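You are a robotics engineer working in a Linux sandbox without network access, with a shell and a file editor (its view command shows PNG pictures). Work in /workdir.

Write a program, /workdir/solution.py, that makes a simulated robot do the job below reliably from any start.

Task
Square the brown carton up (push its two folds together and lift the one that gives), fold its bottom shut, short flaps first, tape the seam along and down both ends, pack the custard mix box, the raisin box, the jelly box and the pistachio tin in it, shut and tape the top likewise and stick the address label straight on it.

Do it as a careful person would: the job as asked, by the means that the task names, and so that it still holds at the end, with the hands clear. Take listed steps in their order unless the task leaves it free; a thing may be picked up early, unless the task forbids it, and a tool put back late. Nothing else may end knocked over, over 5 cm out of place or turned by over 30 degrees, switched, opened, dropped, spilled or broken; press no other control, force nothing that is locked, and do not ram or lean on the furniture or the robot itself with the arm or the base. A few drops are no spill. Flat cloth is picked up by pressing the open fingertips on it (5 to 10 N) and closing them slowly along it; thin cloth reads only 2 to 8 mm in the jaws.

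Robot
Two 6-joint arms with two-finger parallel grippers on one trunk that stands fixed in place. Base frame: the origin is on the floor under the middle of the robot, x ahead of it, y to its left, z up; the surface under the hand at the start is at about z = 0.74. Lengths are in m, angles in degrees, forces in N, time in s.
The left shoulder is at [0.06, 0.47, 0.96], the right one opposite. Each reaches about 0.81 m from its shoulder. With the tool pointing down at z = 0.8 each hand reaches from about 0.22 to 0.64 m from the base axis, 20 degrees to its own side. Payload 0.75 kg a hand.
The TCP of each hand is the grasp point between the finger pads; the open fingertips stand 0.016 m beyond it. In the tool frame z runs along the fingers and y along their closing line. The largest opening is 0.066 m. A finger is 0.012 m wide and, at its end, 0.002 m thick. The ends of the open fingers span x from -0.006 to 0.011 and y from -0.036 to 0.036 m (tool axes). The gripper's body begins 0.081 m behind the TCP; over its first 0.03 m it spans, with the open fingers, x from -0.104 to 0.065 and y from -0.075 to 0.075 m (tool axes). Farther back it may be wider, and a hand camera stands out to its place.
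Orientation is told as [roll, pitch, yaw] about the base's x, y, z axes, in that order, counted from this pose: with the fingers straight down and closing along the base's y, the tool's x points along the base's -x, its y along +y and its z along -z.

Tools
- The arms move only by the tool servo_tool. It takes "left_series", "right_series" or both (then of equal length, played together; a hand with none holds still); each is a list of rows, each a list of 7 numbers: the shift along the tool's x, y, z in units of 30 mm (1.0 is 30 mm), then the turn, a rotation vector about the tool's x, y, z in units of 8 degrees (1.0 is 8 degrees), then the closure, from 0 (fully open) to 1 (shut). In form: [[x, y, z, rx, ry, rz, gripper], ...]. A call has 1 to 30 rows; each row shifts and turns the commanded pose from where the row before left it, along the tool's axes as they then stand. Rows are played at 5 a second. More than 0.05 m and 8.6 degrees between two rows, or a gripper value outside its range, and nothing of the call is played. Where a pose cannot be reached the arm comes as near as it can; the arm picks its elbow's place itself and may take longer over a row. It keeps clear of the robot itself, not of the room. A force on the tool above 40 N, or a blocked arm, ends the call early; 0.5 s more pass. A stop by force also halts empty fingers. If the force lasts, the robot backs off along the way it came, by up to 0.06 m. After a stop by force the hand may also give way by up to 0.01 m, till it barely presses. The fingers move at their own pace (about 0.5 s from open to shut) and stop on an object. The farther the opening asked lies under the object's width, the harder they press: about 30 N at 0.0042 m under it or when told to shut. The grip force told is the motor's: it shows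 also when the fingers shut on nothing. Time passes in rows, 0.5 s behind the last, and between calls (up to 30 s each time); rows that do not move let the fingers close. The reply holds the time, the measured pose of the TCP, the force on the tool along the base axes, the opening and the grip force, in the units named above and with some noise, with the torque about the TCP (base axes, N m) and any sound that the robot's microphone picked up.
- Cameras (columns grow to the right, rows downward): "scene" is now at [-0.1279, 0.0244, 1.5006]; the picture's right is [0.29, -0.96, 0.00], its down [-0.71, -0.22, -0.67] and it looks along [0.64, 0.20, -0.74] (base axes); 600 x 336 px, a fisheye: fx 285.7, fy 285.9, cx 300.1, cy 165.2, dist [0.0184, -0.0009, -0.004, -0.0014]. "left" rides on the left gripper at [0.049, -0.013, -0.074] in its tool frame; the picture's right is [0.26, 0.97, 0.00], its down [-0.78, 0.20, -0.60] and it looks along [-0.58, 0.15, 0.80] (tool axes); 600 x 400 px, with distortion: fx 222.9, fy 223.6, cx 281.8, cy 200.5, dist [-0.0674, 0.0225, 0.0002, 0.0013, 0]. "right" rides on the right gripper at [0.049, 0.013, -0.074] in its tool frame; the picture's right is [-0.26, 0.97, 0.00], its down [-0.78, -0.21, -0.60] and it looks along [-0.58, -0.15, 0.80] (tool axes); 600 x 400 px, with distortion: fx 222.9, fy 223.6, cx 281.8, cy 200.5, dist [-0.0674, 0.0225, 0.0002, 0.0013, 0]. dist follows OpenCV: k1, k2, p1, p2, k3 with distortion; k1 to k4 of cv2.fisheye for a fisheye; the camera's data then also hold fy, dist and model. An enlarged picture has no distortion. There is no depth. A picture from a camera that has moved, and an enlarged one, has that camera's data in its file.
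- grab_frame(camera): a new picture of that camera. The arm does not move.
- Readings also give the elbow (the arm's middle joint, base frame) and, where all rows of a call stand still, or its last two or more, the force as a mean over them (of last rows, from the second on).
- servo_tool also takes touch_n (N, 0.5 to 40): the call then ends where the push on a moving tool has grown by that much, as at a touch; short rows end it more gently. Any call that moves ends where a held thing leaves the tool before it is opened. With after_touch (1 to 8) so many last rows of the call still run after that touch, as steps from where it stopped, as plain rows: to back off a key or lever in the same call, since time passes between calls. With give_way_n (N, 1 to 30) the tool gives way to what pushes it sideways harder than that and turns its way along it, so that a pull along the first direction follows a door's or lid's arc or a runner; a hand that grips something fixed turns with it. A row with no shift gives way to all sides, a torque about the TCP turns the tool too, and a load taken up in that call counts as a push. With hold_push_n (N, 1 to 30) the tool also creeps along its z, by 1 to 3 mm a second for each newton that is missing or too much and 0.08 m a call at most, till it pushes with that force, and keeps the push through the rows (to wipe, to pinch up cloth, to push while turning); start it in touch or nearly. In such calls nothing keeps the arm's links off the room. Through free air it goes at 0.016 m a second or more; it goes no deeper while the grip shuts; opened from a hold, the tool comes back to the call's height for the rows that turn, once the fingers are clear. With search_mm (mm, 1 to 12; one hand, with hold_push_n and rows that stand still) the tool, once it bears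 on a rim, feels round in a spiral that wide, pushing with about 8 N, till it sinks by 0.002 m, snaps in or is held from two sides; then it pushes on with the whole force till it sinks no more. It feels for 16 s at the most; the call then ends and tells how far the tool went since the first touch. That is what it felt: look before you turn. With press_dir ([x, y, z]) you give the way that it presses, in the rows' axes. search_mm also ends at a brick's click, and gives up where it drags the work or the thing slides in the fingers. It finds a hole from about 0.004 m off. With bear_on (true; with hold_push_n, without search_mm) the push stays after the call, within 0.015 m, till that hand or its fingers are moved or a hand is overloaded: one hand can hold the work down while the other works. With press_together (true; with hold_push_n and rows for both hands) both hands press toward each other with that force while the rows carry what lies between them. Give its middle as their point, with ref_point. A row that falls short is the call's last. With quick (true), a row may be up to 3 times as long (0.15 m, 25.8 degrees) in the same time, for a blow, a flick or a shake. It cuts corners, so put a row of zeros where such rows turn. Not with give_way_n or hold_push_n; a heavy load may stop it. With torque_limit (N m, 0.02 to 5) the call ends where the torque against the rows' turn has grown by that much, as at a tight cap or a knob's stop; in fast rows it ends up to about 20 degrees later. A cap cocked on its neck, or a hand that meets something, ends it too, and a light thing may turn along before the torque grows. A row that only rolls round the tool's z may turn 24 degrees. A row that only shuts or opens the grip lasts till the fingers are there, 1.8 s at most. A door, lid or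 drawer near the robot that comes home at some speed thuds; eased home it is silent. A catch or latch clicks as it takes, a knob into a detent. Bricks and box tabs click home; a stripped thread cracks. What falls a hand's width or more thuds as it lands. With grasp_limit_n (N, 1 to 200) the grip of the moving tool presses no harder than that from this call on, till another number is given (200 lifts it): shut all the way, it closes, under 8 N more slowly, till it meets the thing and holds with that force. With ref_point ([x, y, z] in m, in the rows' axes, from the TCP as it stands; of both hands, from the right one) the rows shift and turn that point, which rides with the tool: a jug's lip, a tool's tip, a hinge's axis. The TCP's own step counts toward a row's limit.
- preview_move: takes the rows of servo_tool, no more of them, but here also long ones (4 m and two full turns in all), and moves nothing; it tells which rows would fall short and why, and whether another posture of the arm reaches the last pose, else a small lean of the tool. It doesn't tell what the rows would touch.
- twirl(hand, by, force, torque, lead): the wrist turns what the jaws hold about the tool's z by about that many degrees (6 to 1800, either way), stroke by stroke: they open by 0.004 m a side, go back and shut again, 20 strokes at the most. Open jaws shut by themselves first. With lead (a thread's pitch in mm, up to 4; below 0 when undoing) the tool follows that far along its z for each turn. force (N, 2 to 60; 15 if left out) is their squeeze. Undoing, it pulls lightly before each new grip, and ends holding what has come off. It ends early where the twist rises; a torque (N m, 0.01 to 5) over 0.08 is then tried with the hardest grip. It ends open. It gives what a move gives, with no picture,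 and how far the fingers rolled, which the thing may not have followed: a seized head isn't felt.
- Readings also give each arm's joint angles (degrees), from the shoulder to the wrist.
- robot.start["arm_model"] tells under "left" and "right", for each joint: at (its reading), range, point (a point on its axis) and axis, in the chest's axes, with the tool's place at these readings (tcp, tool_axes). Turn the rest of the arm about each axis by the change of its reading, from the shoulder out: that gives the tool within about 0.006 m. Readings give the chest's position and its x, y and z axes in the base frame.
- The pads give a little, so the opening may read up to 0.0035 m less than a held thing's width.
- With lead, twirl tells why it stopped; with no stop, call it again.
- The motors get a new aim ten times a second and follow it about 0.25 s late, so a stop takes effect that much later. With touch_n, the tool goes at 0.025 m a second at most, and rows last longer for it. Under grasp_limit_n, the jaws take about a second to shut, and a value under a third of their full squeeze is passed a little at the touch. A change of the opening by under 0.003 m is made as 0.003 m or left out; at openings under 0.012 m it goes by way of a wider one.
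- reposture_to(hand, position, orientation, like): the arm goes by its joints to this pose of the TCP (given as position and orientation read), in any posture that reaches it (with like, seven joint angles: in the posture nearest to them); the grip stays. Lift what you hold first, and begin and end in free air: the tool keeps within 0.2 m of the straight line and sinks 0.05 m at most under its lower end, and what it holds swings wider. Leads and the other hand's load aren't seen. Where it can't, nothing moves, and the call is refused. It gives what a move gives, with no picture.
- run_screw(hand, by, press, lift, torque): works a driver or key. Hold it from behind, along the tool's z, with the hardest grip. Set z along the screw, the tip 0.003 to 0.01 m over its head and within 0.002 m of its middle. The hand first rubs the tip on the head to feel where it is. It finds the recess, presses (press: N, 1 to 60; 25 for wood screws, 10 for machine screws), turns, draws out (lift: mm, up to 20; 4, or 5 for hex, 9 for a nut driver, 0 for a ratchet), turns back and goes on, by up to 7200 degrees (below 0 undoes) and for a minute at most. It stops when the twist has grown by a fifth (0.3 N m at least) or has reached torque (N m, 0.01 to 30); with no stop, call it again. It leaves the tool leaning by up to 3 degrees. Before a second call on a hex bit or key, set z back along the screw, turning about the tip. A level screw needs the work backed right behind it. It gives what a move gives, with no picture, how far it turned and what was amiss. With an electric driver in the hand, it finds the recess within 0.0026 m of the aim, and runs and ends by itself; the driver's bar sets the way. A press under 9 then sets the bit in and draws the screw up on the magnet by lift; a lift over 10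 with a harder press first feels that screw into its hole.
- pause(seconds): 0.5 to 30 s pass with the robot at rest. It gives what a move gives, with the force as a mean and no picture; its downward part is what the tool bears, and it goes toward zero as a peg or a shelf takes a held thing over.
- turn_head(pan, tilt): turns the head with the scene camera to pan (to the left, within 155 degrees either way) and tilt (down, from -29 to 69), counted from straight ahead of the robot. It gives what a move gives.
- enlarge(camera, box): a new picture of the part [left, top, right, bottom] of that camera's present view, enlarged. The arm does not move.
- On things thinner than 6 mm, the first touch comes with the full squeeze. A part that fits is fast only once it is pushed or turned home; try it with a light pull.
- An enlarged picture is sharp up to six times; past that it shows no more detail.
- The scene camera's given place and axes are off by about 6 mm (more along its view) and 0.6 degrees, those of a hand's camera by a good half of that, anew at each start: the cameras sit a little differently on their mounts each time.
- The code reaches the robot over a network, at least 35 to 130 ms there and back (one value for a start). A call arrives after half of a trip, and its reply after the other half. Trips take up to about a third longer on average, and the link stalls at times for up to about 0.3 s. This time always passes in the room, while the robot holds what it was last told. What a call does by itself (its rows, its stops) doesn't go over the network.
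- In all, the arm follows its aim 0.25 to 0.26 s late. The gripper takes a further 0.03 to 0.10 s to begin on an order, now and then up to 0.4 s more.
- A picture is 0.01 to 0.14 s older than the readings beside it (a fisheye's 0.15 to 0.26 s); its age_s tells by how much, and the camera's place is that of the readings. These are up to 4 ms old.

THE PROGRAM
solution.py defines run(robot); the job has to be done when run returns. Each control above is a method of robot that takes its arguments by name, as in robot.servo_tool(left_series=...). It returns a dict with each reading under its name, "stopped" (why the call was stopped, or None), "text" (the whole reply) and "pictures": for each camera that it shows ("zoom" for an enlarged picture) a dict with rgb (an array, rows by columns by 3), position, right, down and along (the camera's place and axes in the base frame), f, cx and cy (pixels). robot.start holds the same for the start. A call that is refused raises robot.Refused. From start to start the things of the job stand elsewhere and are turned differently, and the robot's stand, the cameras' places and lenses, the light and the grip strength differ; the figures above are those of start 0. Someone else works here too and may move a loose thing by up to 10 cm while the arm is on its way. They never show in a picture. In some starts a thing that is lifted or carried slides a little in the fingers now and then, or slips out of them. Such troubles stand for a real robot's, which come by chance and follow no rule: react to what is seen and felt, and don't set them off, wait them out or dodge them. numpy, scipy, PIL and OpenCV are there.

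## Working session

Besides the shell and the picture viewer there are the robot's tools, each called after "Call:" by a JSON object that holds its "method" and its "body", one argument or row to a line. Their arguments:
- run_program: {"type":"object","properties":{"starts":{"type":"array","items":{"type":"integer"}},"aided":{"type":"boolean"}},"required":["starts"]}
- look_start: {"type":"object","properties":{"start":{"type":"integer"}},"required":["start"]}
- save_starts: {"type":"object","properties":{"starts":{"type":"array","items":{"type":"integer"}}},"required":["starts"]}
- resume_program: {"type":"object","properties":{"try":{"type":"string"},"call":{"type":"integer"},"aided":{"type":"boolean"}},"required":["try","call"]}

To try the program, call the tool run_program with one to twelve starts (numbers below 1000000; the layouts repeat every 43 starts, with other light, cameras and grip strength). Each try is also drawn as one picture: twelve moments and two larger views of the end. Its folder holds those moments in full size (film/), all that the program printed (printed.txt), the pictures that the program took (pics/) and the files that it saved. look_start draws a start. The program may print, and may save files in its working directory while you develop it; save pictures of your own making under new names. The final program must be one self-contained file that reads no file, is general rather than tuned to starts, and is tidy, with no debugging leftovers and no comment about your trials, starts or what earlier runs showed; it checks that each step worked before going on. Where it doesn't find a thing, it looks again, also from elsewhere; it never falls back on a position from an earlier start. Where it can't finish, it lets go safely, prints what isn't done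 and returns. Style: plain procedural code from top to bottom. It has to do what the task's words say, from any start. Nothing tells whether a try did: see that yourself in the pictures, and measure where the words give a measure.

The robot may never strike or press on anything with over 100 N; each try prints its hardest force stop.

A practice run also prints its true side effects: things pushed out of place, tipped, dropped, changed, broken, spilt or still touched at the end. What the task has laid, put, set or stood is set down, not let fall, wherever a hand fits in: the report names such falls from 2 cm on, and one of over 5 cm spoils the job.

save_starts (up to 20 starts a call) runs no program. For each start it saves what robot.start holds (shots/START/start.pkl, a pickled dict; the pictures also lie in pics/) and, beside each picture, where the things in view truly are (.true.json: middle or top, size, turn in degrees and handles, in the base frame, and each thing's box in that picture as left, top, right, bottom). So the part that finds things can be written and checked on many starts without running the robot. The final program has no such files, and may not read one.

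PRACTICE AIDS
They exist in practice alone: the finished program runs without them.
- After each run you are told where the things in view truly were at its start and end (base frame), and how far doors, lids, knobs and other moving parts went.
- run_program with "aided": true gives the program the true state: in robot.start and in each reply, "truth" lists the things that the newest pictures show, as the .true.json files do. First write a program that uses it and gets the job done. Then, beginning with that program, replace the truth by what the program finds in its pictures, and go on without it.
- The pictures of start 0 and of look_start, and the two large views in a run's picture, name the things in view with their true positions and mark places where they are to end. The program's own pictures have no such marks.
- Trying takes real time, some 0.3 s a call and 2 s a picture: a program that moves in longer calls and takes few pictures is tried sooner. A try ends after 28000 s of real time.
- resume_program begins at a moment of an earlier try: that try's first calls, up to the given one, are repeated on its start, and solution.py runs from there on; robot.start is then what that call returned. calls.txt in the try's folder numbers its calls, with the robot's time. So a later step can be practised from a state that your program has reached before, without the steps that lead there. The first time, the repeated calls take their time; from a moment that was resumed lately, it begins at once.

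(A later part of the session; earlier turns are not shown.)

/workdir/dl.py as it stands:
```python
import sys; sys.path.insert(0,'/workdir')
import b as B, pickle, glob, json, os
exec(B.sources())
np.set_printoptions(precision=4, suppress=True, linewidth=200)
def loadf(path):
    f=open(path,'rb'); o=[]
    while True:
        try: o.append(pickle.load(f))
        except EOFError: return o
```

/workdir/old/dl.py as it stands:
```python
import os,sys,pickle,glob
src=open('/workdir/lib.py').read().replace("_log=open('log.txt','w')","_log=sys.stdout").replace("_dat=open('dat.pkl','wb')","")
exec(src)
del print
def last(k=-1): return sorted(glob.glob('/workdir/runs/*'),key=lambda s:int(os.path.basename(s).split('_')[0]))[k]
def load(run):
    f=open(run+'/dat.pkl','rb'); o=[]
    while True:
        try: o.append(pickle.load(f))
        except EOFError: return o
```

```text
truly, at the start (base frame, m): brown carton middle [0.457, -0.073, 0.742], turned -80.0 degrees; custard mix box middle [0.328, 0.159, 0.771], turned -95.0 degrees; brown carton inside top [0.411, -0.081, 0.818], turned -80.0 degrees; raisin box middle [0.436, 0.138, 0.765], turned -95.0 degrees; jelly box middle [0.453, 0.257, 0.764], turned -11.0 degrees; pistachio tin middle [0.346, 0.283, 0.771], turned -98.0 degrees; address label middle [0.668, 0.099, 0.815], turned -89.0 degrees; brown carton left bottom flap middle [0.366, -0.059, 0.748], turned to 0.0 degrees (shut 90.0, open 0.0); brown carton front bottom flap middle [0.367, -0.089, 0.742], turned to 0.0 degrees (shut 90.0, open 0.0); brown carton left wall middle [0.452, -0.043, 0.748], turned to 2.0 degrees (shut 90.0, open 0.0); brown carton back bottom flap middle [0.394, -0.236, 0.751], turned to 0.0 degrees (shut 90.0, open 0.0);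 goods board middle [0.395, 0.205, 0.745], turned -98.0 degrees; brown carton back wall middle [0.484, -0.22, 0.751], turned to 178.0 degrees (shut 90.0, open 0.0); brown carton left top flap middle [0.538, -0.027, 0.748], turned to 0.0 degrees (shut 90.0, open 0.0); brown carton front top flap middle [0.547, -0.056, 0.742], turned to 0.0 degrees (shut 90.0, open 0.0); brown carton back top flap middle [0.574, -0.204, 0.751], turned to 0.0 degrees (shut 90.0, open 0.0)
truly, at the end (base frame, m): brown carton middle [0.43, -0.171, 0.795], turned -56.0 degrees; raisin box middle [0.342, -0.177, 0.805], turned -56.0 degrees; address label middle [0.338, -0.232, 0.85], turned -146.0 degrees; red tape gun middle [0.503, -0.576, 0.769], turned 9.0 degrees; goods board middle [0.395, 0.205, 0.745], turned -98.0 degrees; brown carton right top flap middle [0.405, -0.271, 0.844], turned to 89.9 degrees (shut 90.0, open 0.0); brown carton right wall middle [0.426, -0.303, 0.795], turned to 89.9 degrees (shut 90.0, open 0.0); brown carton back top flap middle [0.334, -0.235, 0.848], turned to 90.2 degrees (shut 90.0, open 0.0); brown carton back wall middle [0.302, -0.257, 0.795], turned to 90.1 degrees (shut 90.0, open 0.0)
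truly, parts that move: brown carton left bottom flap turns from 90 (shut) to 0 (open) degrees: 0 at the start, 0 to 105.5 on the way, 89.7 at the end; brown carton front bottom flap turns from 90 (shut) to 0 (open) degrees: 0 at the start, -2.3 to 90.3 on the way, 90 at the end; brown carton left wall turns from 90 (shut) to 0 (open) degrees: 2 at the start, 2 to 135 on the way, 89.9 at the end; brown carton back bottom flap turns from 90 (shut) to 0 (open) degrees: 0 at the start, -11.8 to 90.3 on the way, 90 at the end; brown carton back wall turns from 90 (shut) to 0 (open) degrees: 178 at the start, 45 to 178 on the way, 90.1 at the end; brown carton left top flap turns from 90 (shut) to 0 (open) degrees: 0 at the start, -0.1 to 105.2 on the way, 89.9 at the end; brown carton front top flap turns from 90 (shut) to 0 (open) degrees: 0 at the start, -41.6 to 90.3 on the way, 90.2 at the end; brown carton back top flap turns from 90 (shut) to 0 (open) degrees: 0 at the start, -52.1 to 90.3 on the way, 90.2 at the end
Trouble while trying to pack the jelly box: a move was stopped in row 5 (right hand): the held thing left the tool; the commanded pose is now the measured one
Done: the carton is packed, taped and labelled.

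start 32: the program ran to its end; ended at 1279 s after 768 calls; force stops 0; side effects: none; picture: runs/123_start32/film.png
truly, at the start (base frame, m): brown carton middle [0.447, -0.125, 0.742], turned -90.0 degrees; custard mix box middle [0.375, 0.221, 0.771], turned -170.0 degrees; brown carton inside top [0.4, -0.125, 0.818], turned -90.0 degrees; raisin box middle [0.384, 0.112, 0.765], turned -170.0 degrees; jelly box middle [0.503, 0.127, 0.764], turned -86.0 degrees; pistachio tin middle [0.499, 0.238, 0.771], turned -173.0 degrees; address label middle [0.622, 0.1, 0.815], turned -90.0 degrees; brown carton left bottom flap middle [0.36, -0.095, 0.748], turned to 0.0 degrees (shut 90.0, open 0.0); brown carton front bottom flap middle [0.356, -0.125, 0.742], turned to 0.0 degrees (shut 90.0, open 0.0); goods board middle [0.437, 0.169, 0.745], turned -173.0 degrees; brown carton left wall middle [0.447, -0.095, 0.748], turned to 2.0 degrees (shut 90.0, open 0.0); brown carton back bottom flap middle [0.356, -0.275, 0.751], turned to 0.0 degrees (shut 90.0, open 0.0); brown carton back wall middle [0.447, -0.275, 0.751], turned to 178.0 degrees (shut 90.0, open 0.0); brown carton left top flap middle [0.535, -0.095, 0.748], turned to 0.0 degrees (shut 90.0, open 0.0); brown carton front top flap middle [0.539, -0.125, 0.742], turned to 0.0 degrees (shut 90.0, open 0.0)
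truly, at the end (base frame, m): brown carton middle [0.447, -0.167, 0.795], turned -59.0 degrees; raisin box middle [0.36, -0.168, 0.805], turned -60.0 degrees; address label middle [0.358, -0.223, 0.85], turned -149.0 degrees; red tape gun middle [0.533, -0.535, 0.769], turned 10.0 degrees; brown carton right top flap middle [0.417, -0.264, 0.844], turned to 89.9 degrees (shut 90.0, open 0.0); brown carton right wall middle [0.436, -0.297, 0.795], turned to 90.7 degrees (shut 90.0, open 0.0); goods board middle [0.437, 0.169, 0.745], turned -173.0 degrees; brown carton back top flap middle [0.347, -0.224, 0.848], turned to 90.2 degrees (shut 90.0, open 0.0); brown carton back wall middle [0.314, -0.244, 0.795], turned to 89.3 degrees (shut 90.0, open 0.0)
truly, parts that move: brown carton left bottom flap turns from 90 (shut) to 0 (open) degrees: 0 at the start, 0 to 105.4 on the way, 89.7 at the end; brown carton front bottom flap turns from 90 (shut) to 0 (open) degrees: 0 at the start, -3 to 90.3 on the way, 90 at the end; brown carton left wall turns from 90 (shut) to 0 (open) degrees: 2 at the start, 2 to 135 on the way, 90.7 at the end; brown carton back bottom flap turns from 90 (shut) to 0 (open) degrees: 0 at the start, -12.4 to 90.3 on the way, 90 at the end; brown carton back wall turns from 90 (shut) to 0 (open) degrees: 178 at the start, 45 to 178 on the way, 89.3 at the end; brown carton left top flap turns from 90 (shut) to 0 (open) degrees: 0 at the start, -10.5 to 105.4 on the way, 89.9 at the end; brown carton front top flap turns from 90 (shut) to 0 (open) degrees: 0 at the start, -24.6 to 90.3 on the way, 90.2 at the end; brown carton right bottom flap turns from 90 (shut) to 0 (open) degrees: -0 at the start, -0 to 97.1 on the way, 89.7 at the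 end
Done: the carton is packed, taped and labelled.

start 33: the program ran to its end; ended at 419 s after 303 calls; force stops 4, the hardest at 40 N; side effects: none; picture: runs/123_start33/film.png
truly, at the start (base frame, m): brown carton middle [0.466, -0.112, 0.742], turned -63.0 degrees; custard mix box middle [0.461, 0.208, 0.771], turned 86.0 degrees; brown carton inside top [0.424, -0.133, 0.818], turned -63.0 degrees; raisin box middle [0.352, 0.227, 0.765], turned 86.0 degrees; jelly box middle [0.337, 0.108, 0.764], turned 170.0 degrees; pistachio tin middle [0.444, 0.084, 0.771], turned 83.0 degrees; address label middle [0.639, 0.107, 0.815], turned -124.0 degrees; brown carton front bottom flap middle [0.385, -0.154, 0.742], turned to 0.0 degrees (shut 90.0, open 0.0); brown carton left bottom flap middle [0.375, -0.125, 0.748], turned to 0.0 degrees (shut 90.0, open 0.0); brown carton back bottom flap middle [0.453, -0.287, 0.751], turned to 0.0 degrees (shut 90.0, open 0.0); goods board middle [0.394, 0.161, 0.745], turned 83.0 degrees; brown carton left wall middle [0.453, -0.085, 0.748], turned to 2.0 degrees (shut 90.0, open 0.0); brown carton back wall middle [0.535, -0.245, 0.751], turned to 178.0 degrees (shut 90.0, open 0.0); brown carton left top flap middle [0.531, -0.045, 0.748], turned to 0.0 degrees (shut 90.0, open 0.0); brown carton front top flap middle [0.548, -0.07, 0.742], turned to 0.0 degrees (shut 90.0, open 0.0); brown carton back top flap middle [0.616, -0.204, 0.751], turned to 0.0 degrees (shut 90.0, open 0.0)
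truly, at the end (base frame, m): brown carton middle [0.427, -0.173, 0.742], turned -90.0 degrees; custard mix box middle [0.461, 0.208, 0.771], turned 86.0 degrees; brown carton inside top [0.379, -0.173, 0.819], turned -90.0 degrees; raisin box middle [0.352, 0.227, 0.765], turned 86.0 degrees; jelly box middle [0.337, 0.108, 0.764], turned 170.0 degrees; pistachio tin middle [0.444, 0.084, 0.771], turned 83.0 degrees; address label middle [0.639, 0.107, 0.815], turned -124.0 degrees; red tape gun middle [0.522, -0.547, 0.769], turned -9.0 degrees; brown carton right bottom flap middle [0.338, -0.341, 0.784], turned to 1.1 degrees (shut 90.0, open 0.0); brown carton back bottom flap middle [0.334, -0.298, 0.828], turned to -0.2 degrees (shut 90.0, open 0.0); brown carton right wall middle [0.425, -0.342, 0.783], turned to 33.1 degrees (shut 90.0, open 0.0); brown carton back wall middle [0.426, -0.299, 0.827], turned to 146.9 degrees (shut 90.0, open 0.0); goods board middle [0.394, 0.161, 0.745], turned 83.0 degrees; brown carton back top flap middle [0.517, -0.3, 0.827], turned to 0.0 degrees (shut 90.0, open 0.0)
truly, parts that move: brown carton front bottom flap turns from 90 (shut) to 0 (open) degrees: 0 at the start, 0 to 0.4 on the way, 0 at the end; brown carton left bottom flap turns from 90 (shut) to 0 (open) degrees: 0 at the start, 0 to 0.1 on the way, 0.1 at the end; brown carton back bottom flap turns from 90 (shut) to 0 (open) degrees: 0 at the start, -0.2 to 0.1 on the way, -0.2 at the end; brown carton left wall turns from 90 (shut) to 0 (open) degrees: 2 at the start, 2 to 89.8 on the way, 81.1 at the end; brown carton back wall turns from 90 (shut) to 0 (open) degrees: 178 at the start, 90.2 to 178 on the way, 146.9 at the end; brown carton left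 top flap turns from 90 (shut) to 0 (open) degrees: 0 at the start, 0 to 0.2 on the way, 0.2 at the end; brown carton front top flap turns from 90 (shut) to 0 (open) degrees: 0 at the start, 0 to 0.7 on the way, 0.7 at the end; brown carton back top flap turns from 90 (shut) to 0 (open) degrees: 0 at the start, 0 to 0.1 on the way, 0 at the end
Trouble while trying to square the carton up: a fingertip has slipped off its fold
Trouble while trying to draw the right hand back: a move was stopped in row 6 (right hand): the held thing left the tool; the commanded pose is now the measured one
Trouble while trying to square the carton up: a move was stopped in row 4 (left hand): the force on the tool passed its limit at 40 N (the readings are from after the stop); the commanded pose is now the measured one
Trouble while trying to square the carton up: a move was stopped in row 4 (left hand): the force on the tool passed its limit at 40 N (the readings are from after the stop); the commanded pose is now the measured one
Trouble while trying to square the carton up: a move was stopped in row 3 (left hand): the force on the tool passed its limit at 40 N (the readings are from after the stop); the commanded pose is now the measured one
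Trouble while trying to square the carton up: a move was stopped in row 3 (left hand): the force on the tool passed its limit at 40 N (the readings are from after the stop); the commanded pose is now the measured one
Trouble while trying to square the carton up: a move was stopped in row 6 (right hand): the held thing left the tool; the commanded pose is now the measured one
Not done: square the carton up; shut and tape the bottom; turn the carton over; stand the carton open; pack the custard mix box; pack the pistachio tin; pack the jelly box; pack the raisin box; shut and tape the top; take the label; stick the label on; leave the board in its place

start 34: the program ran to its end; ended at 626 s after 362 calls; force stops 0; side effects: none; picture: runs/123_start34/film.png
truly, at the start (base frame, m): custard mix box middle [0.401, 0.209, 0.771], turned 118.0 degrees; brown carton inside top [0.327, -0.263, 0.818], turned -25.0 degrees; raisin box middle [0.299, 0.167, 0.765], turned 118.0 degrees; jelly box middle [0.35, 0.059, 0.764], turned -158.0 degrees; pistachio tin middle [0.454, 0.096, 0.771], turned 115.0 degrees; address label middle [0.591, 0.081, 0.815], turned -114.0 degrees; goods board middle [0.37, 0.134, 0.745], turned 115.0 degrees; brown carton left wall middle [0.32, -0.208, 0.748], turned to 2.0 degrees (shut 90.0, open 0.0); brown carton left top flap middle [0.357, -0.129, 0.748], turned to 0.0 degrees (shut 90.0, open 0.0); brown carton left bottom flap middle [0.283, -0.287, 0.748], turned to 0.0 degrees (shut 90.0, open 0.0); brown carton front top flap middle [0.386, -0.138, 0.742], turned to 0.0 degrees (shut 90.0, open 0.0); brown carton front bottom flap middle [0.309, -0.303, 0.742], turned to 0.0 degrees (shut 90.0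, open 0.0); label feeder middle [0.614, 0.07, 0.777], turned -114.0 degrees; brown carton back wall middle [0.483, -0.284, 0.751], turned to 178.0 degrees (shut 90.0, open 0.0); brown carton back top flap middle [0.522, -0.201, 0.751], turned to 0.0 degrees (shut 90.0, open 0.0); brown carton back bottom flap middle [0.445, -0.367, 0.751], turned to 0.0 degrees (shut 90.0, open 0.0)
truly, at the end (base frame, m): custard mix box middle [0.401, 0.209, 0.771], turned 118.0 degrees; brown carton inside top [0.182, -0.284, 0.818], turned -7.0 degrees; raisin box middle [0.299, 0.167, 0.765], turned 118.0 degrees; jelly box middle [0.35, 0.059, 0.764], turned -158.0 degrees; pistachio tin middle [0.454, 0.096, 0.771], turned 115.0 degrees; address label middle [0.591, 0.081, 0.815], turned -114.0 degrees; red tape gun middle [0.459, -0.549, 0.769], turned 18.0 degrees; brown carton back bottom flap middle [0.325, -0.348, 0.751], turned to 0.1 degrees (shut 90.0, open 0.0); brown carton right bottom flap middle [0.355, -0.348, 0.744], turned to 0.0 degrees (shut 90.0, open 0.0); brown carton front bottom flap middle [0.176, -0.328, 0.742], turned to 0.0 degrees (shut 90.0, open 0.0); brown carton left bottom flap middle [0.147, -0.32, 0.748], turned to 0.0 degrees (shut 90.0, open 0.0)
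truly, parts that move: brown carton left wall turns from 90 (shut) to 0 (open) degrees: 2 at the start, 2 to 2 on the way, 2 at the end; brown carton left top flap turns from 90 (shut) to 0 (open) degrees: 0 at the start, 0 to 0.4 on the way, 0.4 at the end; brown carton left bottom flap turns from 90 (shut) to 0 (open) degrees: 0 at the start, 0 to 0 on the way, 0 at the end; brown carton front top flap turns from 90 (shut) to 0 (open) degrees: 0 at the start, 0 to 0 on the way, 0 at the end; brown carton front bottom flap turns from 90 (shut) to 0 (open) degrees: 0 at the start, 0 to 0 on the way, 0 at the end; brown carton back wall turns from 90 (shut) to 0 (open) degrees: 178 at the start, 178 to 178 on the way, 178 at the end; brown carton back top flap turns from 90 (shut) to 0 (open) degrees: 0 at the start, 0 to 0 on the way, 0 at the end; brown carton back bottom flap turns from 90 (shut) to 0 (open) degrees: 0 at the start, 0 to 0.1 on the way, 0.1 at the end
Trouble while trying to square the carton up: it found no way there; nothing moved
Trouble while trying to draw the left hand back: it found no way there; nothing moved
Trouble while trying to draw the left hand back: it found no way there; nothing moved
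Trouble while trying to draw the left hand back: it found no way there; nothing moved
Trouble while trying to square the carton up: it found no way there; nothing moved
Trouble while trying to draw the left hand back: it found no way there; nothing moved
Trouble while trying to draw the left hand back: it found no way there; nothing moved
Trouble while trying to draw the left hand back: it found no way there; nothing moved
Trouble while trying to square the carton up: it found no way there; nothing moved
Trouble while trying to square the carton up: it found no way there; nothing moved
Trouble while trying to square the carton up: the carton is not to be seen
Trouble while trying to square the carton up: the carton is not to be seen
Not done: square the carton up; shut and tape the bottom; turn the carton over; stand the carton open; pack the custard mix box; pack the pistachio tin; pack the jelly box; pack the raisin box; shut and tape the top; take the label; stick the label on; leave the board in its place

start 35: the program ran to its end; ended at 1996 s after 1204 calls; force stops 0; side effects: none; picture: runs/123_start35/film.png
truly, at the start (base frame, m): brown carton middle [0.364, -0.12, 0.742], turned -94.0 degrees; custard mix box middle [0.408, 0.144, 0.771], turned -13.0 degrees; brown carton inside top [0.317, -0.117, 0.818], turned -94.0 degrees; raisin box middle [0.444, 0.249, 0.765], turned -13.0 degrees; jelly box middle [0.328, 0.282, 0.764], turned 71.0 degrees; pistachio tin middle [0.288, 0.179, 0.771], turned -16.0 degrees; address label middle [0.583, 0.168, 0.815], turned -107.0 degrees; brown carton left wall middle [0.366, -0.09, 0.748], turned to 2.0 degrees (shut 90.0, open 0.0); brown carton left top flap middle [0.454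, -0.096, 0.748], turned to 0.0 degrees (shut 90.0, open 0.0); brown carton front top flap middle [0.455, -0.127, 0.742], turned to 0.0 degrees (shut 90.0, open 0.0); brown carton left bottom flap middle [0.279, -0.084, 0.748], turned to 0.0 degrees (shut 90.0, open 0.0); brown carton back wall middle [0.354, -0.27, 0.751], turned to 178.0 degrees (shut 90.0, open 0.0); brown carton front bottom flap middle [0.273, -0.114, 0.742], turned to 0.0 degrees (shut 90.0, open 0.0); brown carton back top flap middle [0.445, -0.276, 0.751], turned to 0.0 degrees (shut 90.0, open 0.0); brown carton back bottom flap middle [0.263, -0.264, 0.751], turned to 0.0 degrees (shut 90.0, open 0.0); goods board middle [0.372, 0.217, 0.745], turned -16.0 degrees
truly, at the end (base frame, m): brown carton middle [0.435, -0.183, 0.795], turned -60.0 degrees; raisin box middle [0.343, -0.184, 0.805], turned 121.0 degrees; address label middle [0.341, -0.238, 0.85], turned -150.0 degrees; red tape gun middle [0.442, -0.539, 0.769], turned 0.0 degrees; goods board middle [0.372, 0.217, 0.745], turned -16.0 degrees; brown carton right top flap middle [0.402, -0.28, 0.844], turned to 89.9 degrees (shut 90.0, open 0.0); brown carton right wall middle [0.421, -0.313, 0.795], turned to 90.1 degrees (shut 90.0, open 0.0); brown carton back top flap middle [0.334, -0.24, 0.848], turned to 90.2 degrees (shut 90.0, open 0.0); brown carton back wall middle [0.301, -0.259, 0.795], turned to 89.9 degrees (shut 90.0, open 0.0)
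truly, parts that move: brown carton left wall turns from 90 (shut) to 0 (open) degrees: 2 at the start, 2 to 135 on the way, 90.1 at the end; brown carton left top flap turns from 90 (shut) to 0 (open) degrees: 0 at the start, -5 to 105.2 on the way, 89.9 at the end; brown carton front top flap turns from 90 (shut) to 0 (open) degrees: 0 at the start, -46.5 to 90.3 on the way, 90.1 at the end; brown carton left bottom flap turns from 90 (shut) to 0 (open) degrees: 0 at the start, 0 to 105.6 on the way, 89.7 at the end; brown carton back wall turns from 90 (shut) to 0 (open) degrees: 178 at the start, 45 to 178 on the way, 89.9 at the end; brown carton front bottom flap turns from 90 (shut) to 0 (open) degrees: 0 at the start, -3.5 to 90.3 on the way, 90 at the end; brown carton back top flap turns from 90 (shut) to 0 (open) degrees: 0 at the start, -48.8 to 90.3 on the way, 90.2 at the end; brown carton back bottom flap turns from 90 (shut) to 0 (open) degrees: 0 at the start, -11 to 90.3 on the way, 90 at the end
Trouble while trying to shut and tape the top: a move was stopped in row 10 (right hand): the held thing left the tool; the commanded pose is now the measured one
Trouble while trying to draw the right hand back: a move was stopped in row 5 (right hand): the held thing left the tool; the commanded pose is now the measured one
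Trouble while trying to shut and tape the top: the tape gun cannot be righted
Trouble while trying to shut and tape the top: a move was stopped in row 29 (right hand): the held thing left the tool; the commanded pose is now the measured one
Done: the carton is packed, taped and labelled.

start 36: the program ran to its end; ended at 1346 s after 830 calls; force stops 0; side effects: none; picture: runs/123_start36/film.png
truly, at the start (base frame, m): custard mix box middle [0.327, 0.281, 0.771], turned 170.0 degrees; brown carton inside top [0.306, -0.086, 0.818], turned -71.0 degrees; raisin box middle [0.298, 0.175, 0.765], turned 170.0 degrees; jelly box middle [0.415, 0.149, 0.764], turned -106.0 degrees; pistachio tin middle [0.449, 0.254, 0.771], turned 167.0 degrees; address label middle [0.611, 0.12, 0.815], turned -87.0 degrees; goods board middle [0.368, 0.211, 0.745], turned 167.0 degrees; brown carton left bottom flap middle [0.258, -0.071, 0.748], turned to 0.0 degrees (shut 90.0, open 0.0); brown carton left wall middle [0.341, -0.042, 0.748], turned to 2.0 degrees (shut 90.0, open 0.0); brown carton front bottom flap middle [0.265, -0.1, 0.742], turned to 0.0 degrees (shut 90.0, open 0.0); brown carton left top flap middle [0.423, -0.013, 0.748], turned to 0.0 degrees (shut 90.0, open 0.0); brown carton front top flap middle [0.437, -0.04, 0.742], turned to 0.0 degrees (shut 90.0, open 0.0); label feeder middle [0.637, 0.121, 0.777], turned -87.0 degrees; brown carton back bottom flap middle [0.314, -0.242, 0.751], turned to 0.0 degrees (shut 90.0, open 0.0); brown carton back wall middle [0.4, -0.212, 0.751], turned to 178.0 degrees (shut 90.0, open 0.0); brown carton back top flap middle [0.486, -0.182, 0.751], turned to 0.0 degrees (shut 90.0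, open 0.0)
truly, at the end (base frame, m): brown carton middle [0.436, -0.173, 0.795], turned -62.0 degrees; raisin box middle [0.347, -0.167, 0.805], turned -61.0 degrees; address label middle [0.341, -0.226, 0.85], turned -152.0 degrees; red tape gun middle [0.457, -0.504, 0.769], turned 6.0 degrees; goods board middle [0.368, 0.211, 0.745], turned 167.0 degrees; brown carton right wall middle [0.418, -0.303, 0.795], turned to 89.8 degrees (shut 90.0, open 0.0); brown carton right top flap middle [0.4, -0.27, 0.844], turned to 89.9 degrees (shut 90.0, open 0.0)
truly, parts that move: brown carton left bottom flap turns from 90 (shut) to 0 (open) degrees: 0 at the start, 0 to 105.6 on the way, 89.7 at the end; brown carton left wall turns from 90 (shut) to 0 (open) degrees: 2 at the start, 2 to 135 on the way, 89.8 at the end; brown carton front bottom flap turns from 90 (shut) to 0 (open) degrees: 0 at the start, -3.6 to 90.3 on the way, 90 at the end; brown carton left top flap turns from 90 (shut) to 0 (open) degrees: 0 at the start, -11.6 to 105.6 on the way, 89.9 at the end; brown carton front top flap turns from 90 (shut) to 0 (open) degrees: 0 at the start, -26.8 to 90.3 on the way, 90.2 at the end; brown carton back bottom flap turns from 90 (shut) to 0 (open) degrees: 0 at the start, -12 to 90.3 on the way, 90 at the end; brown carton back wall turns from 90 (shut) to 0 (open) degrees: 178 at the start, 45 to 178 on the way, 90.2 at the end; brown carton back top flap turns from 90 (shut) to 0 (open) degrees: 0 at the start, -52 to 90.3 on the way, 90.2 at the end
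Trouble while trying to square the carton up: a move was stopped in row 5 (right hand): the held thing left the tool; the commanded pose is now the measured one
Trouble while trying to square the carton up: a move was stopped in row 4 (right hand): the held thing left the tool; the commanded pose is now the measured one
Done: the carton is packed, taped and labelled.

start 37: the program ran to its end; ended at 1313 s after 763 calls; force stops 0; side effects: none; picture: runs/123_start37/film.png
truly, at the start (base frame, m): brown carton middle [0.332, -0.105, 0.742], turned -83.0 degrees; custard mix box middle [0.287, 0.151, 0.771], turned -92.0 degrees; brown carton inside top [0.286, -0.111, 0.818], turned -83.0 degrees; raisin box middle [0.396, 0.136, 0.765], turned -92.0 degrees; jelly box middle [0.406, 0.256, 0.764], turned -8.0 degrees; pistachio tin middle [0.298, 0.275, 0.771], turned -95.0 degrees; address label middle [0.596, 0.09, 0.815], turned -65.0 degrees; goods board middle [0.351, 0.2, 0.745], turned -95.0 degrees; brown carton left bottom flap middle [0.242, -0.086, 0.748], turned to 0.0 degrees (shut 90.0, open 0.0); brown carton left wall middle [0.329, -0.075, 0.748], turned to 2.0 degrees (shut 90.0, open 0.0); brown carton front bottom flap middle [0.242, -0.117, 0.742], turned to 0.0 degrees (shut 90.0, open 0.0); brown carton left top flap middle [0.415, -0.064, 0.748], turned to 0.0 degrees (shut 90.0, open 0.0); brown carton front top flap middle [0.423, -0.094, 0.742], turned to 0.0 degrees (shut 90.0, open 0.0); brown carton back bottom flap middle [0.261, -0.266, 0.751], turned to 0.0 degrees (shut 90.0, open 0.0); brown carton back wall middle [0.351, -0.254, 0.751], turned to 178.0 degrees (shut 90.0, open 0.0); brown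 carton back top flap middle [0.442, -0.243, 0.751], turned to 0.0 degrees (shut 90.0, open 0.0)
truly, at the end (base frame, m): brown carton middle [0.443, -0.177, 0.795], turned -60.0 degrees; raisin box middle [0.355, -0.177, 0.805], turned -59.0 degrees; address label middle [0.348, -0.227, 0.85], turned 30.0 degrees; red tape gun middle [0.476, -0.465, 0.769], turned 9.0 degrees; goods board middle [0.351, 0.2, 0.745], turned -95.0 degrees; brown carton right top flap middle [0.412, -0.273, 0.844], turned to 89.9 degrees (shut 90.0, open 0.0); brown carton right wall middle [0.43, -0.307, 0.795], turned to 90.8 degrees (shut 90.0, open 0.0); brown carton back top flap middle [0.342, -0.233, 0.848], turned to 90.2 degrees (shut 90.0, open 0.0); brown carton back wall middle [0.309, -0.252, 0.795], turned to 89.2 degrees (shut 90.0, open 0.0)
truly, parts that move: brown carton left bottom flap turns from 90 (shut) to 0 (open) degrees: 0 at the start, 0 to 105.8 on the way, 89.7 at the end; brown carton left wall turns from 90 (shut) to 0 (open) degrees: 2 at the start, 2 to 134.4 on the way, 90.8 at the end; brown carton front bottom flap turns from 90 (shut) to 0 (open) degrees: 0 at the start, -3.7 to 90.3 on the way, 90 at the end; brown carton left top flap turns from 90 (shut) to 0 (open) degrees: 0 at the start, -11.1 to 105.1 on the way, 89.9 at the end; brown carton front top flap turns from 90 (shut) to 0 (open) degrees: 0 at the start, -26.7 to 90.3 on the way, 90.2 at the end; brown carton back bottom flap turns from 90 (shut) to 0 (open) degrees: 0 at the start, -10.7 to 90.3 on the way, 90 at the end; brown carton back wall turns from 90 (shut) to 0 (open) degrees: 178 at the start, 45.6 to 178 on the way, 89.2 at the end; brown carton back top flap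 turns from 90 (shut) to 0 (open) degrees: 0 at the start, -49.9 to 90.3 on the way, 90.2 at the end
Done: the carton is packed, taped and labelled.

start 38: the program ran to its end; ended at 1537 s after 868 calls; force stops 0; side effects: none; picture: runs/123_start38/film.png
truly, at the start (base frame, m): brown carton middle [0.435, -0.053, 0.742], turned -68.0 degrees; custard mix box middle [0.358, 0.296, 0.771], turned 169.0 degrees; brown carton inside top [0.391, -0.07, 0.818], turned -68.0 degrees; raisin box middle [0.326, 0.19, 0.765], turned 169.0 degrees; jelly box middle [0.443, 0.161, 0.764], turned -107.0 degrees; pistachio tin middle [0.479, 0.265, 0.771], turned 166.0 degrees; address label middle [0.621, 0.113, 0.815], turned -71.0 degrees; goods board middle [0.397, 0.224, 0.745], turned 166.0 degrees; brown carton left bottom flap middle [0.343, -0.057, 0.748], turned to 0.0 degrees (shut 90.0, open 0.0); brown carton front bottom flap middle [0.35, -0.087, 0.742], turned to 0.0 degrees (shut 90.0, open 0.0); brown carton left wall middle [0.424, -0.025, 0.748], turned to 2.0 degrees (shut 90.0, open 0.0); brown carton back bottom flap middle [0.406, -0.226, 0.751], turned to 0.0 degrees (shut 90.0, open 0.0); brown carton left top flap middle [0.505, 0.008, 0.748], turned to 0.0 degrees (shut 90.0, open 0.0); brown carton front top flap middle [0.52, -0.019, 0.742], turned to 0.0 degrees (shut 90.0, open 0.0); brown carton back wall middle [0.491, -0.192, 0.751], turned to 178.0 degrees (shut 90.0, open 0.0); label feeder middle [0.645, 0.121, 0.777], turned -71.0 degrees
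truly, at the end (base frame, m): brown carton middle [0.43, -0.187, 0.795], turned -61.0 degrees; raisin box middle [0.34, -0.182, 0.805], turned -61.0 degrees; address label middle [0.338, -0.241, 0.85], turned -151.0 degrees; red tape gun middle [0.465, -0.529, 0.769], turned 1.0 degrees; goods board middle [0.397, 0.224, 0.745], turned 166.0 degrees; brown carton right top flap middle [0.396, -0.284, 0.844], turned to 89.9 degrees (shut 90.0, open 0.0); brown carton right wall middle [0.415, -0.318, 0.795], turned to 89.7 degrees (shut 90.0, open 0.0); brown carton back top flap middle [0.329, -0.243, 0.848], turned to 90.2 degrees (shut 90.0, open 0.0); brown carton back wall middle [0.296, -0.262, 0.795], turned to 90.3 degrees (shut 90.0, open 0.0)
truly, parts that move: brown carton left bottom flap turns from 90 (shut) to 0 (open) degrees: 0 at the start, 0 to 105.7 on the way, 89.7 at the end; brown carton front bottom flap turns from 90 (shut) to 0 (open) degrees: 0 at the start, -2.4 to 90.3 on the way, 90 at the end; brown carton left wall turns from 90 (shut) to 0 (open) degrees: 2 at the start, 2 to 135 on the way, 89.7 at the end; brown carton back bottom flap turns from 90 (shut) to 0 (open) degrees: 0 at the start, -11.4 to 90.3 on the way, 90 at the end; brown carton left top flap turns from 90 (shut) to 0 (open) degrees: 0 at the start, -6 to 105.8 on the way, 89.9 at the end; brown carton front top flap turns from 90 (shut) to 0 (open) degrees: 0 at the start, -41.1 to 90.3 on the way, 90.2 at the end; brown carton back wall turns from 90 (shut) to 0 (open) degrees: 178 at the start, 45 to 178 on the way, 90.3 at the end; brown carton back top flap turns from 90 (shut) to 0 (open) degrees: 0 at the start, -51.9 to 90.3 on the way, 90.2 at the end
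Trouble while trying to pack the jelly box: a move was stopped in row 4 (right hand): the held thing left the tool; the commanded pose is now the measured one
Trouble while trying to pack the jelly box: a move was stopped in row 4 (right hand): the held thing left the tool; the commanded pose is now the measured one
Trouble while trying to shut and tape the top: a move was stopped in row 8 (right hand): the held thing left the tool; the commanded pose is now the measured one
Done: the carton is packed, taped and labelled.

start 39: the program ran to its end; ended at 1187 s after 772 calls; force stops 0; side effects: none; picture: runs/123_start39/film.png
truly, at the start (base frame, m): brown carton middle [0.408, -0.151, 0.742], turned -98.0 degrees; custard mix box middle [0.321, 0.077, 0.771], turned -84.0 degrees; brown carton inside top [0.361, -0.144, 0.818], turned -98.0 degrees; raisin box middle [0.431, 0.078, 0.765], turned -84.0 degrees; jelly box middle [0.425, 0.197, 0.764], turned 0.0 degrees; pistachio tin middle [0.314, 0.201, 0.771], turned -87.0 degrees; address label middle [0.652, 0.111, 0.815], turned -76.0 degrees; brown carton left bottom flap middle [0.326, -0.109, 0.748], turned to 0.0 degrees (shut 90.0, open 0.0); brown carton front bottom flap middle [0.318, -0.138, 0.742], turned to 0.0 degrees (shut 90.0, open 0.0); brown carton left wall middle [0.413, -0.122, 0.748], turned to 2.0 degrees (shut 90.0, open 0.0); brown carton left top flap middle [0.499, -0.134, 0.748], turned to 0.0 degrees (shut 90.0, open 0.0); brown carton back bottom flap middle [0.296, -0.286, 0.751], turned to 0.0 degrees (shut 90.0, open 0.0); brown carton front top flap middle [0.498, -0.165, 0.742], turned to 0.0 degrees (shut 90.0, open 0.0); brown carton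 back wall middle [0.386, -0.3, 0.751], turned to 178.0 degrees (shut 90.0, open 0.0); goods board middle [0.378, 0.135, 0.745], turned -87.0 degrees; brown carton back top flap middle [0.476, -0.313, 0.751], turned to 0.0 degrees (shut 90.0, open 0.0)
truly, at the end (base frame, m): brown carton middle [0.444, -0.169, 0.795], turned -59.0 degrees; custard mix box middle [0.402, -0.247, 0.768], turned -59.0 degrees; brown carton inside top [0.378, -0.209, 0.748], turned -59.0 degrees; raisin box middle [0.354, -0.17, 0.805], turned 121.0 degrees; jelly box middle [0.4, -0.247, 0.803], turned -59.0 degrees; pistachio tin middle [0.35, -0.166, 0.769], turned 128.0 degrees; address label middle [0.652, 0.111, 0.815], turned -76.0 degrees; brown carton left top flap middle [0.339, -0.145, 0.865], turned to 57.1 degrees (shut 90.0, open 0.0); brown carton back top flap middle [0.297, -0.257, 0.882], turned to -27.5 degrees (shut 90.0, open 0.0); brown carton left wall middle [0.323, -0.117, 0.795], turned to 90.1 degrees (shut 90.0, open 0.0); brown carton back wall middle [0.312, -0.248, 0.795], turned to 89.9 degrees (shut 90.0, open 0.0); brown carton left bottom flap middle [0.342, -0.15, 0.745], turned to 89.7 degrees (shut 90.0, open 0.0); brown carton back bottom flap middle [0.345, -0.228, 0.742], turned to 90.0 degrees (shut 90.0, open 0.0); brown carton front top flap middle [0.449, -0.166, 0.886], turned to -10.0 degrees (shut 90.0, open 0.0); brown carton right top flap middle [0.417, -0.273, 0.865], turned to 56.1 degrees (shut 90.0, open 0.0); brown carton front bottom flap middle [0.411, -0.189, 0.742], turned to 90.0 degrees (shut 90.0, open 0.0)
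truly, parts that move: brown carton left bottom flap turns from 90 (shut) to 0 (open) degrees: 0 at the start, 0 to 105.9 on the way, 89.7 at the end; brown carton front bottom flap turns from 90 (shut) to 0 (open) degrees: 0 at the start, -2 to 90.3 on the way, 90 at the end; brown carton left wall turns from 90 (shut) to 0 (open) degrees: 2 at the start, 2 to 135 on the way, 90.1 at the end; brown carton left top flap turns from 90 (shut) to 0 (open) degrees: 0 at the start, -12 to 98.3 on the way, 57.1 at the end; brown carton back bottom flap turns from 90 (shut) to 0 (open) degrees: 0 at the start, -11.3 to 90.3 on the way, 90 at the end; brown carton front top flap turns from 90 (shut) to 0 (open) degrees: 0 at the start, -27.5 to 1.7 on the way, -10 at the end; brown carton back wall turns from 90 (shut) to 0 (open) degrees: 178 at the start, 45 to 178 on the way, 89.9 at the end; brown carton back top flap turns from 90 (shut) to 0 (open) degrees: 0 at the start, -50.4 to 10 on the way, -27.5 at the end
and tape the top: the left hand cannot reach [ 0.181 -0.15   0.882]
Trouble while trying to draw the left hand back: the left hand cannot reach [ 0.181 -0.15   0.882]
Trouble while trying to draw the left hand back: the left hand cannot reach [ 0.181 -0.15   0.882]
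Trouble while trying to draw the left hand back: the left hand cannot reach [ 0.181 -0.15   0.882]
Trouble while trying to move the arms aside: the left hand cannot reach [ 0.182 -0.153  0.915]
Trouble while trying to move the arms aside: the left hand cannot reach [ 0.182 -0.153  0.915]
Trouble while trying to shut and tape the top: the left hand cannot reach [ 0.181 -0.15   0.882]
Trouble while trying to draw the left hand back: the left hand cannot reach [ 0.181 -0.15   0.882]
Trouble while trying to draw the left hand back: the left hand cannot reach [ 0.181 -0.15   0.882]
Trouble while trying to draw the left hand back: the left hand cannot reach [ 0.181 -0.15   0.882]
Trouble while trying to move the arms aside: the left hand cannot reach [ 0.182 -0.154  0.916]
Trouble while trying to move the arms aside: the left hand cannot reach [ 0.182 -0.154  0.916]
Trouble while trying to shut and tape the top: the left hand cannot reach [ 0.181 -0.151  0.883]
Trouble while trying to draw the left hand back: the left hand cannot reach [ 0.181 -0.15   0.882]
Trouble while trying to draw the left hand back: the left hand cannot reach [ 0.181 -0.15   0.882]
Trouble while trying to draw the left hand back: the left hand cannot reach [ 0.181 -0.15   0.882]
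Trouble while trying to move the arms aside: the left hand cannot reach [ 0.182 -0.153  0.914]
Trouble while trying to move the arms aside: the left hand cannot reach [ 0.182 -0.153  0.914]
Trouble while trying to shut and tape the top: the left hand cannot reach [ 0.181 -0.15   0.881]
Trouble while trying to draw the left hand back: the left hand cannot reach [ 0.181 -0.15   0.882]
Trouble while trying to draw the left hand back: the left hand cannot reach [ 0.181 -0.15   0.882]
Trouble while trying to draw the left hand back: the left hand cannot reach [ 0.181 -0.15   0.882]
Trouble while trying to move the arms aside: the left hand cannot reach [ 0.182 -0.153  0.914]
Trouble while trying to move the arms aside: the left hand cannot reach [ 0.182 -0.153  0.914]
Trouble while trying to move the arms aside: the left hand cannot reach [ 0.182 -0.153  0.914]
Not done: shut and tape the top; take the label; stick the label on; leave the board in its place
```

```bash
cd /workdir && ls runs/123_start33 && head -12 runs/123_start39/printed.txt | cut -c1-200; echo; sed -n '1,400p' runs/123_start33/calls.txt | awk 'NR>60' | cut -c1-150 | head -12; cat rd.py
```

```text
calls.txt
film
film.png
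pics
printed.txt
solution.py
Trouble while trying to turn the carton over: the carton has not tipped over
Trouble while trying to pack the jelly box: a move was stopped in row 4 (left hand): the held thing left the tool; the commanded pose is now the measured one
Trouble while trying to shut and tape the top: it found no way there; nothing moved
Trouble while trying to draw the left hand back: the left hand cannot reach [ 0.182 -0.149  0.884]
Trouble while trying to draw the left hand back: the left hand cannot reach [ 0.182 -0.149  0.884]
Trouble while trying to draw the left hand back: the left hand cannot reach [ 0.181 -0.149  0.884]
Trouble while trying to move the arms aside: the left hand cannot reach [ 0.182 -0.153  0.917]
Trouble while trying to move the arms aside: the left hand cannot reach [ 0.182 -0.153  0.917]
Trouble while trying to shut and tape the top: the left hand cannot reach [ 0.182 -0.153  0.917]
Trouble while trying to draw the left hand back: the left hand cannot reach [ 0.181 -0.15   0.883]
Trouble while trying to draw the left hand back: the left hand cannot reach [ 0.181 -0.15   0.883]
Trouble while trying to draw the left hand back: the left hand cannot reach [ 0.181 -0.15   0.883]

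61 139.9 s grab_frame
62 140.0 s enlarge
63 141.7 s servo_tool
64 142.9 s servo_tool
65 145.9 s servo_tool
66 148.8 s servo_tool
67 150.0 s servo_tool
68 152.2 s servo_tool
69 156.8 s servo_tool
70 156.9 s grab_frame
71 157.2 s enlarge
72 157.4 s grab_frame
import sys,pickle,glob,numpy as np
from dl import *
def recs(run):
    f=open(glob.glob(f'/workdir/runs/{run}')[0]+'/dat.pkl','rb'); o={}
    while True:
        try: x=pickle.load(f); o[x[0]]=x
        except EOFError: return o
if __name__=='__main__':
    R=recs(sys.argv[1])
    for c in range(int(sys.argv[2]),int(sys.argv[3])+1):
        _,A,r,T,K=R[c]; arms.update(A); state['reply']=r; s=f'{c} t={r["time_s"]:.0f}'
        for h in (sys.argv[4:] or HANDS):
            p=read_pose(h)[0]; f=lambda v:','.join(str(int(round(x))) for x in v)
            s+=f' |{h[0]} {f((p-Z*TABLE)*1000)} e{f((p-A[h]["aim"][0])*1000)} F{f(np.array(state["reply"][h+"_force"]))} q{f(told_joints(h))} g{read_gap(h)*1000:.0f}'
        print(s,r.get('heard',''),(r.get('stopped') or '')[:40])
```

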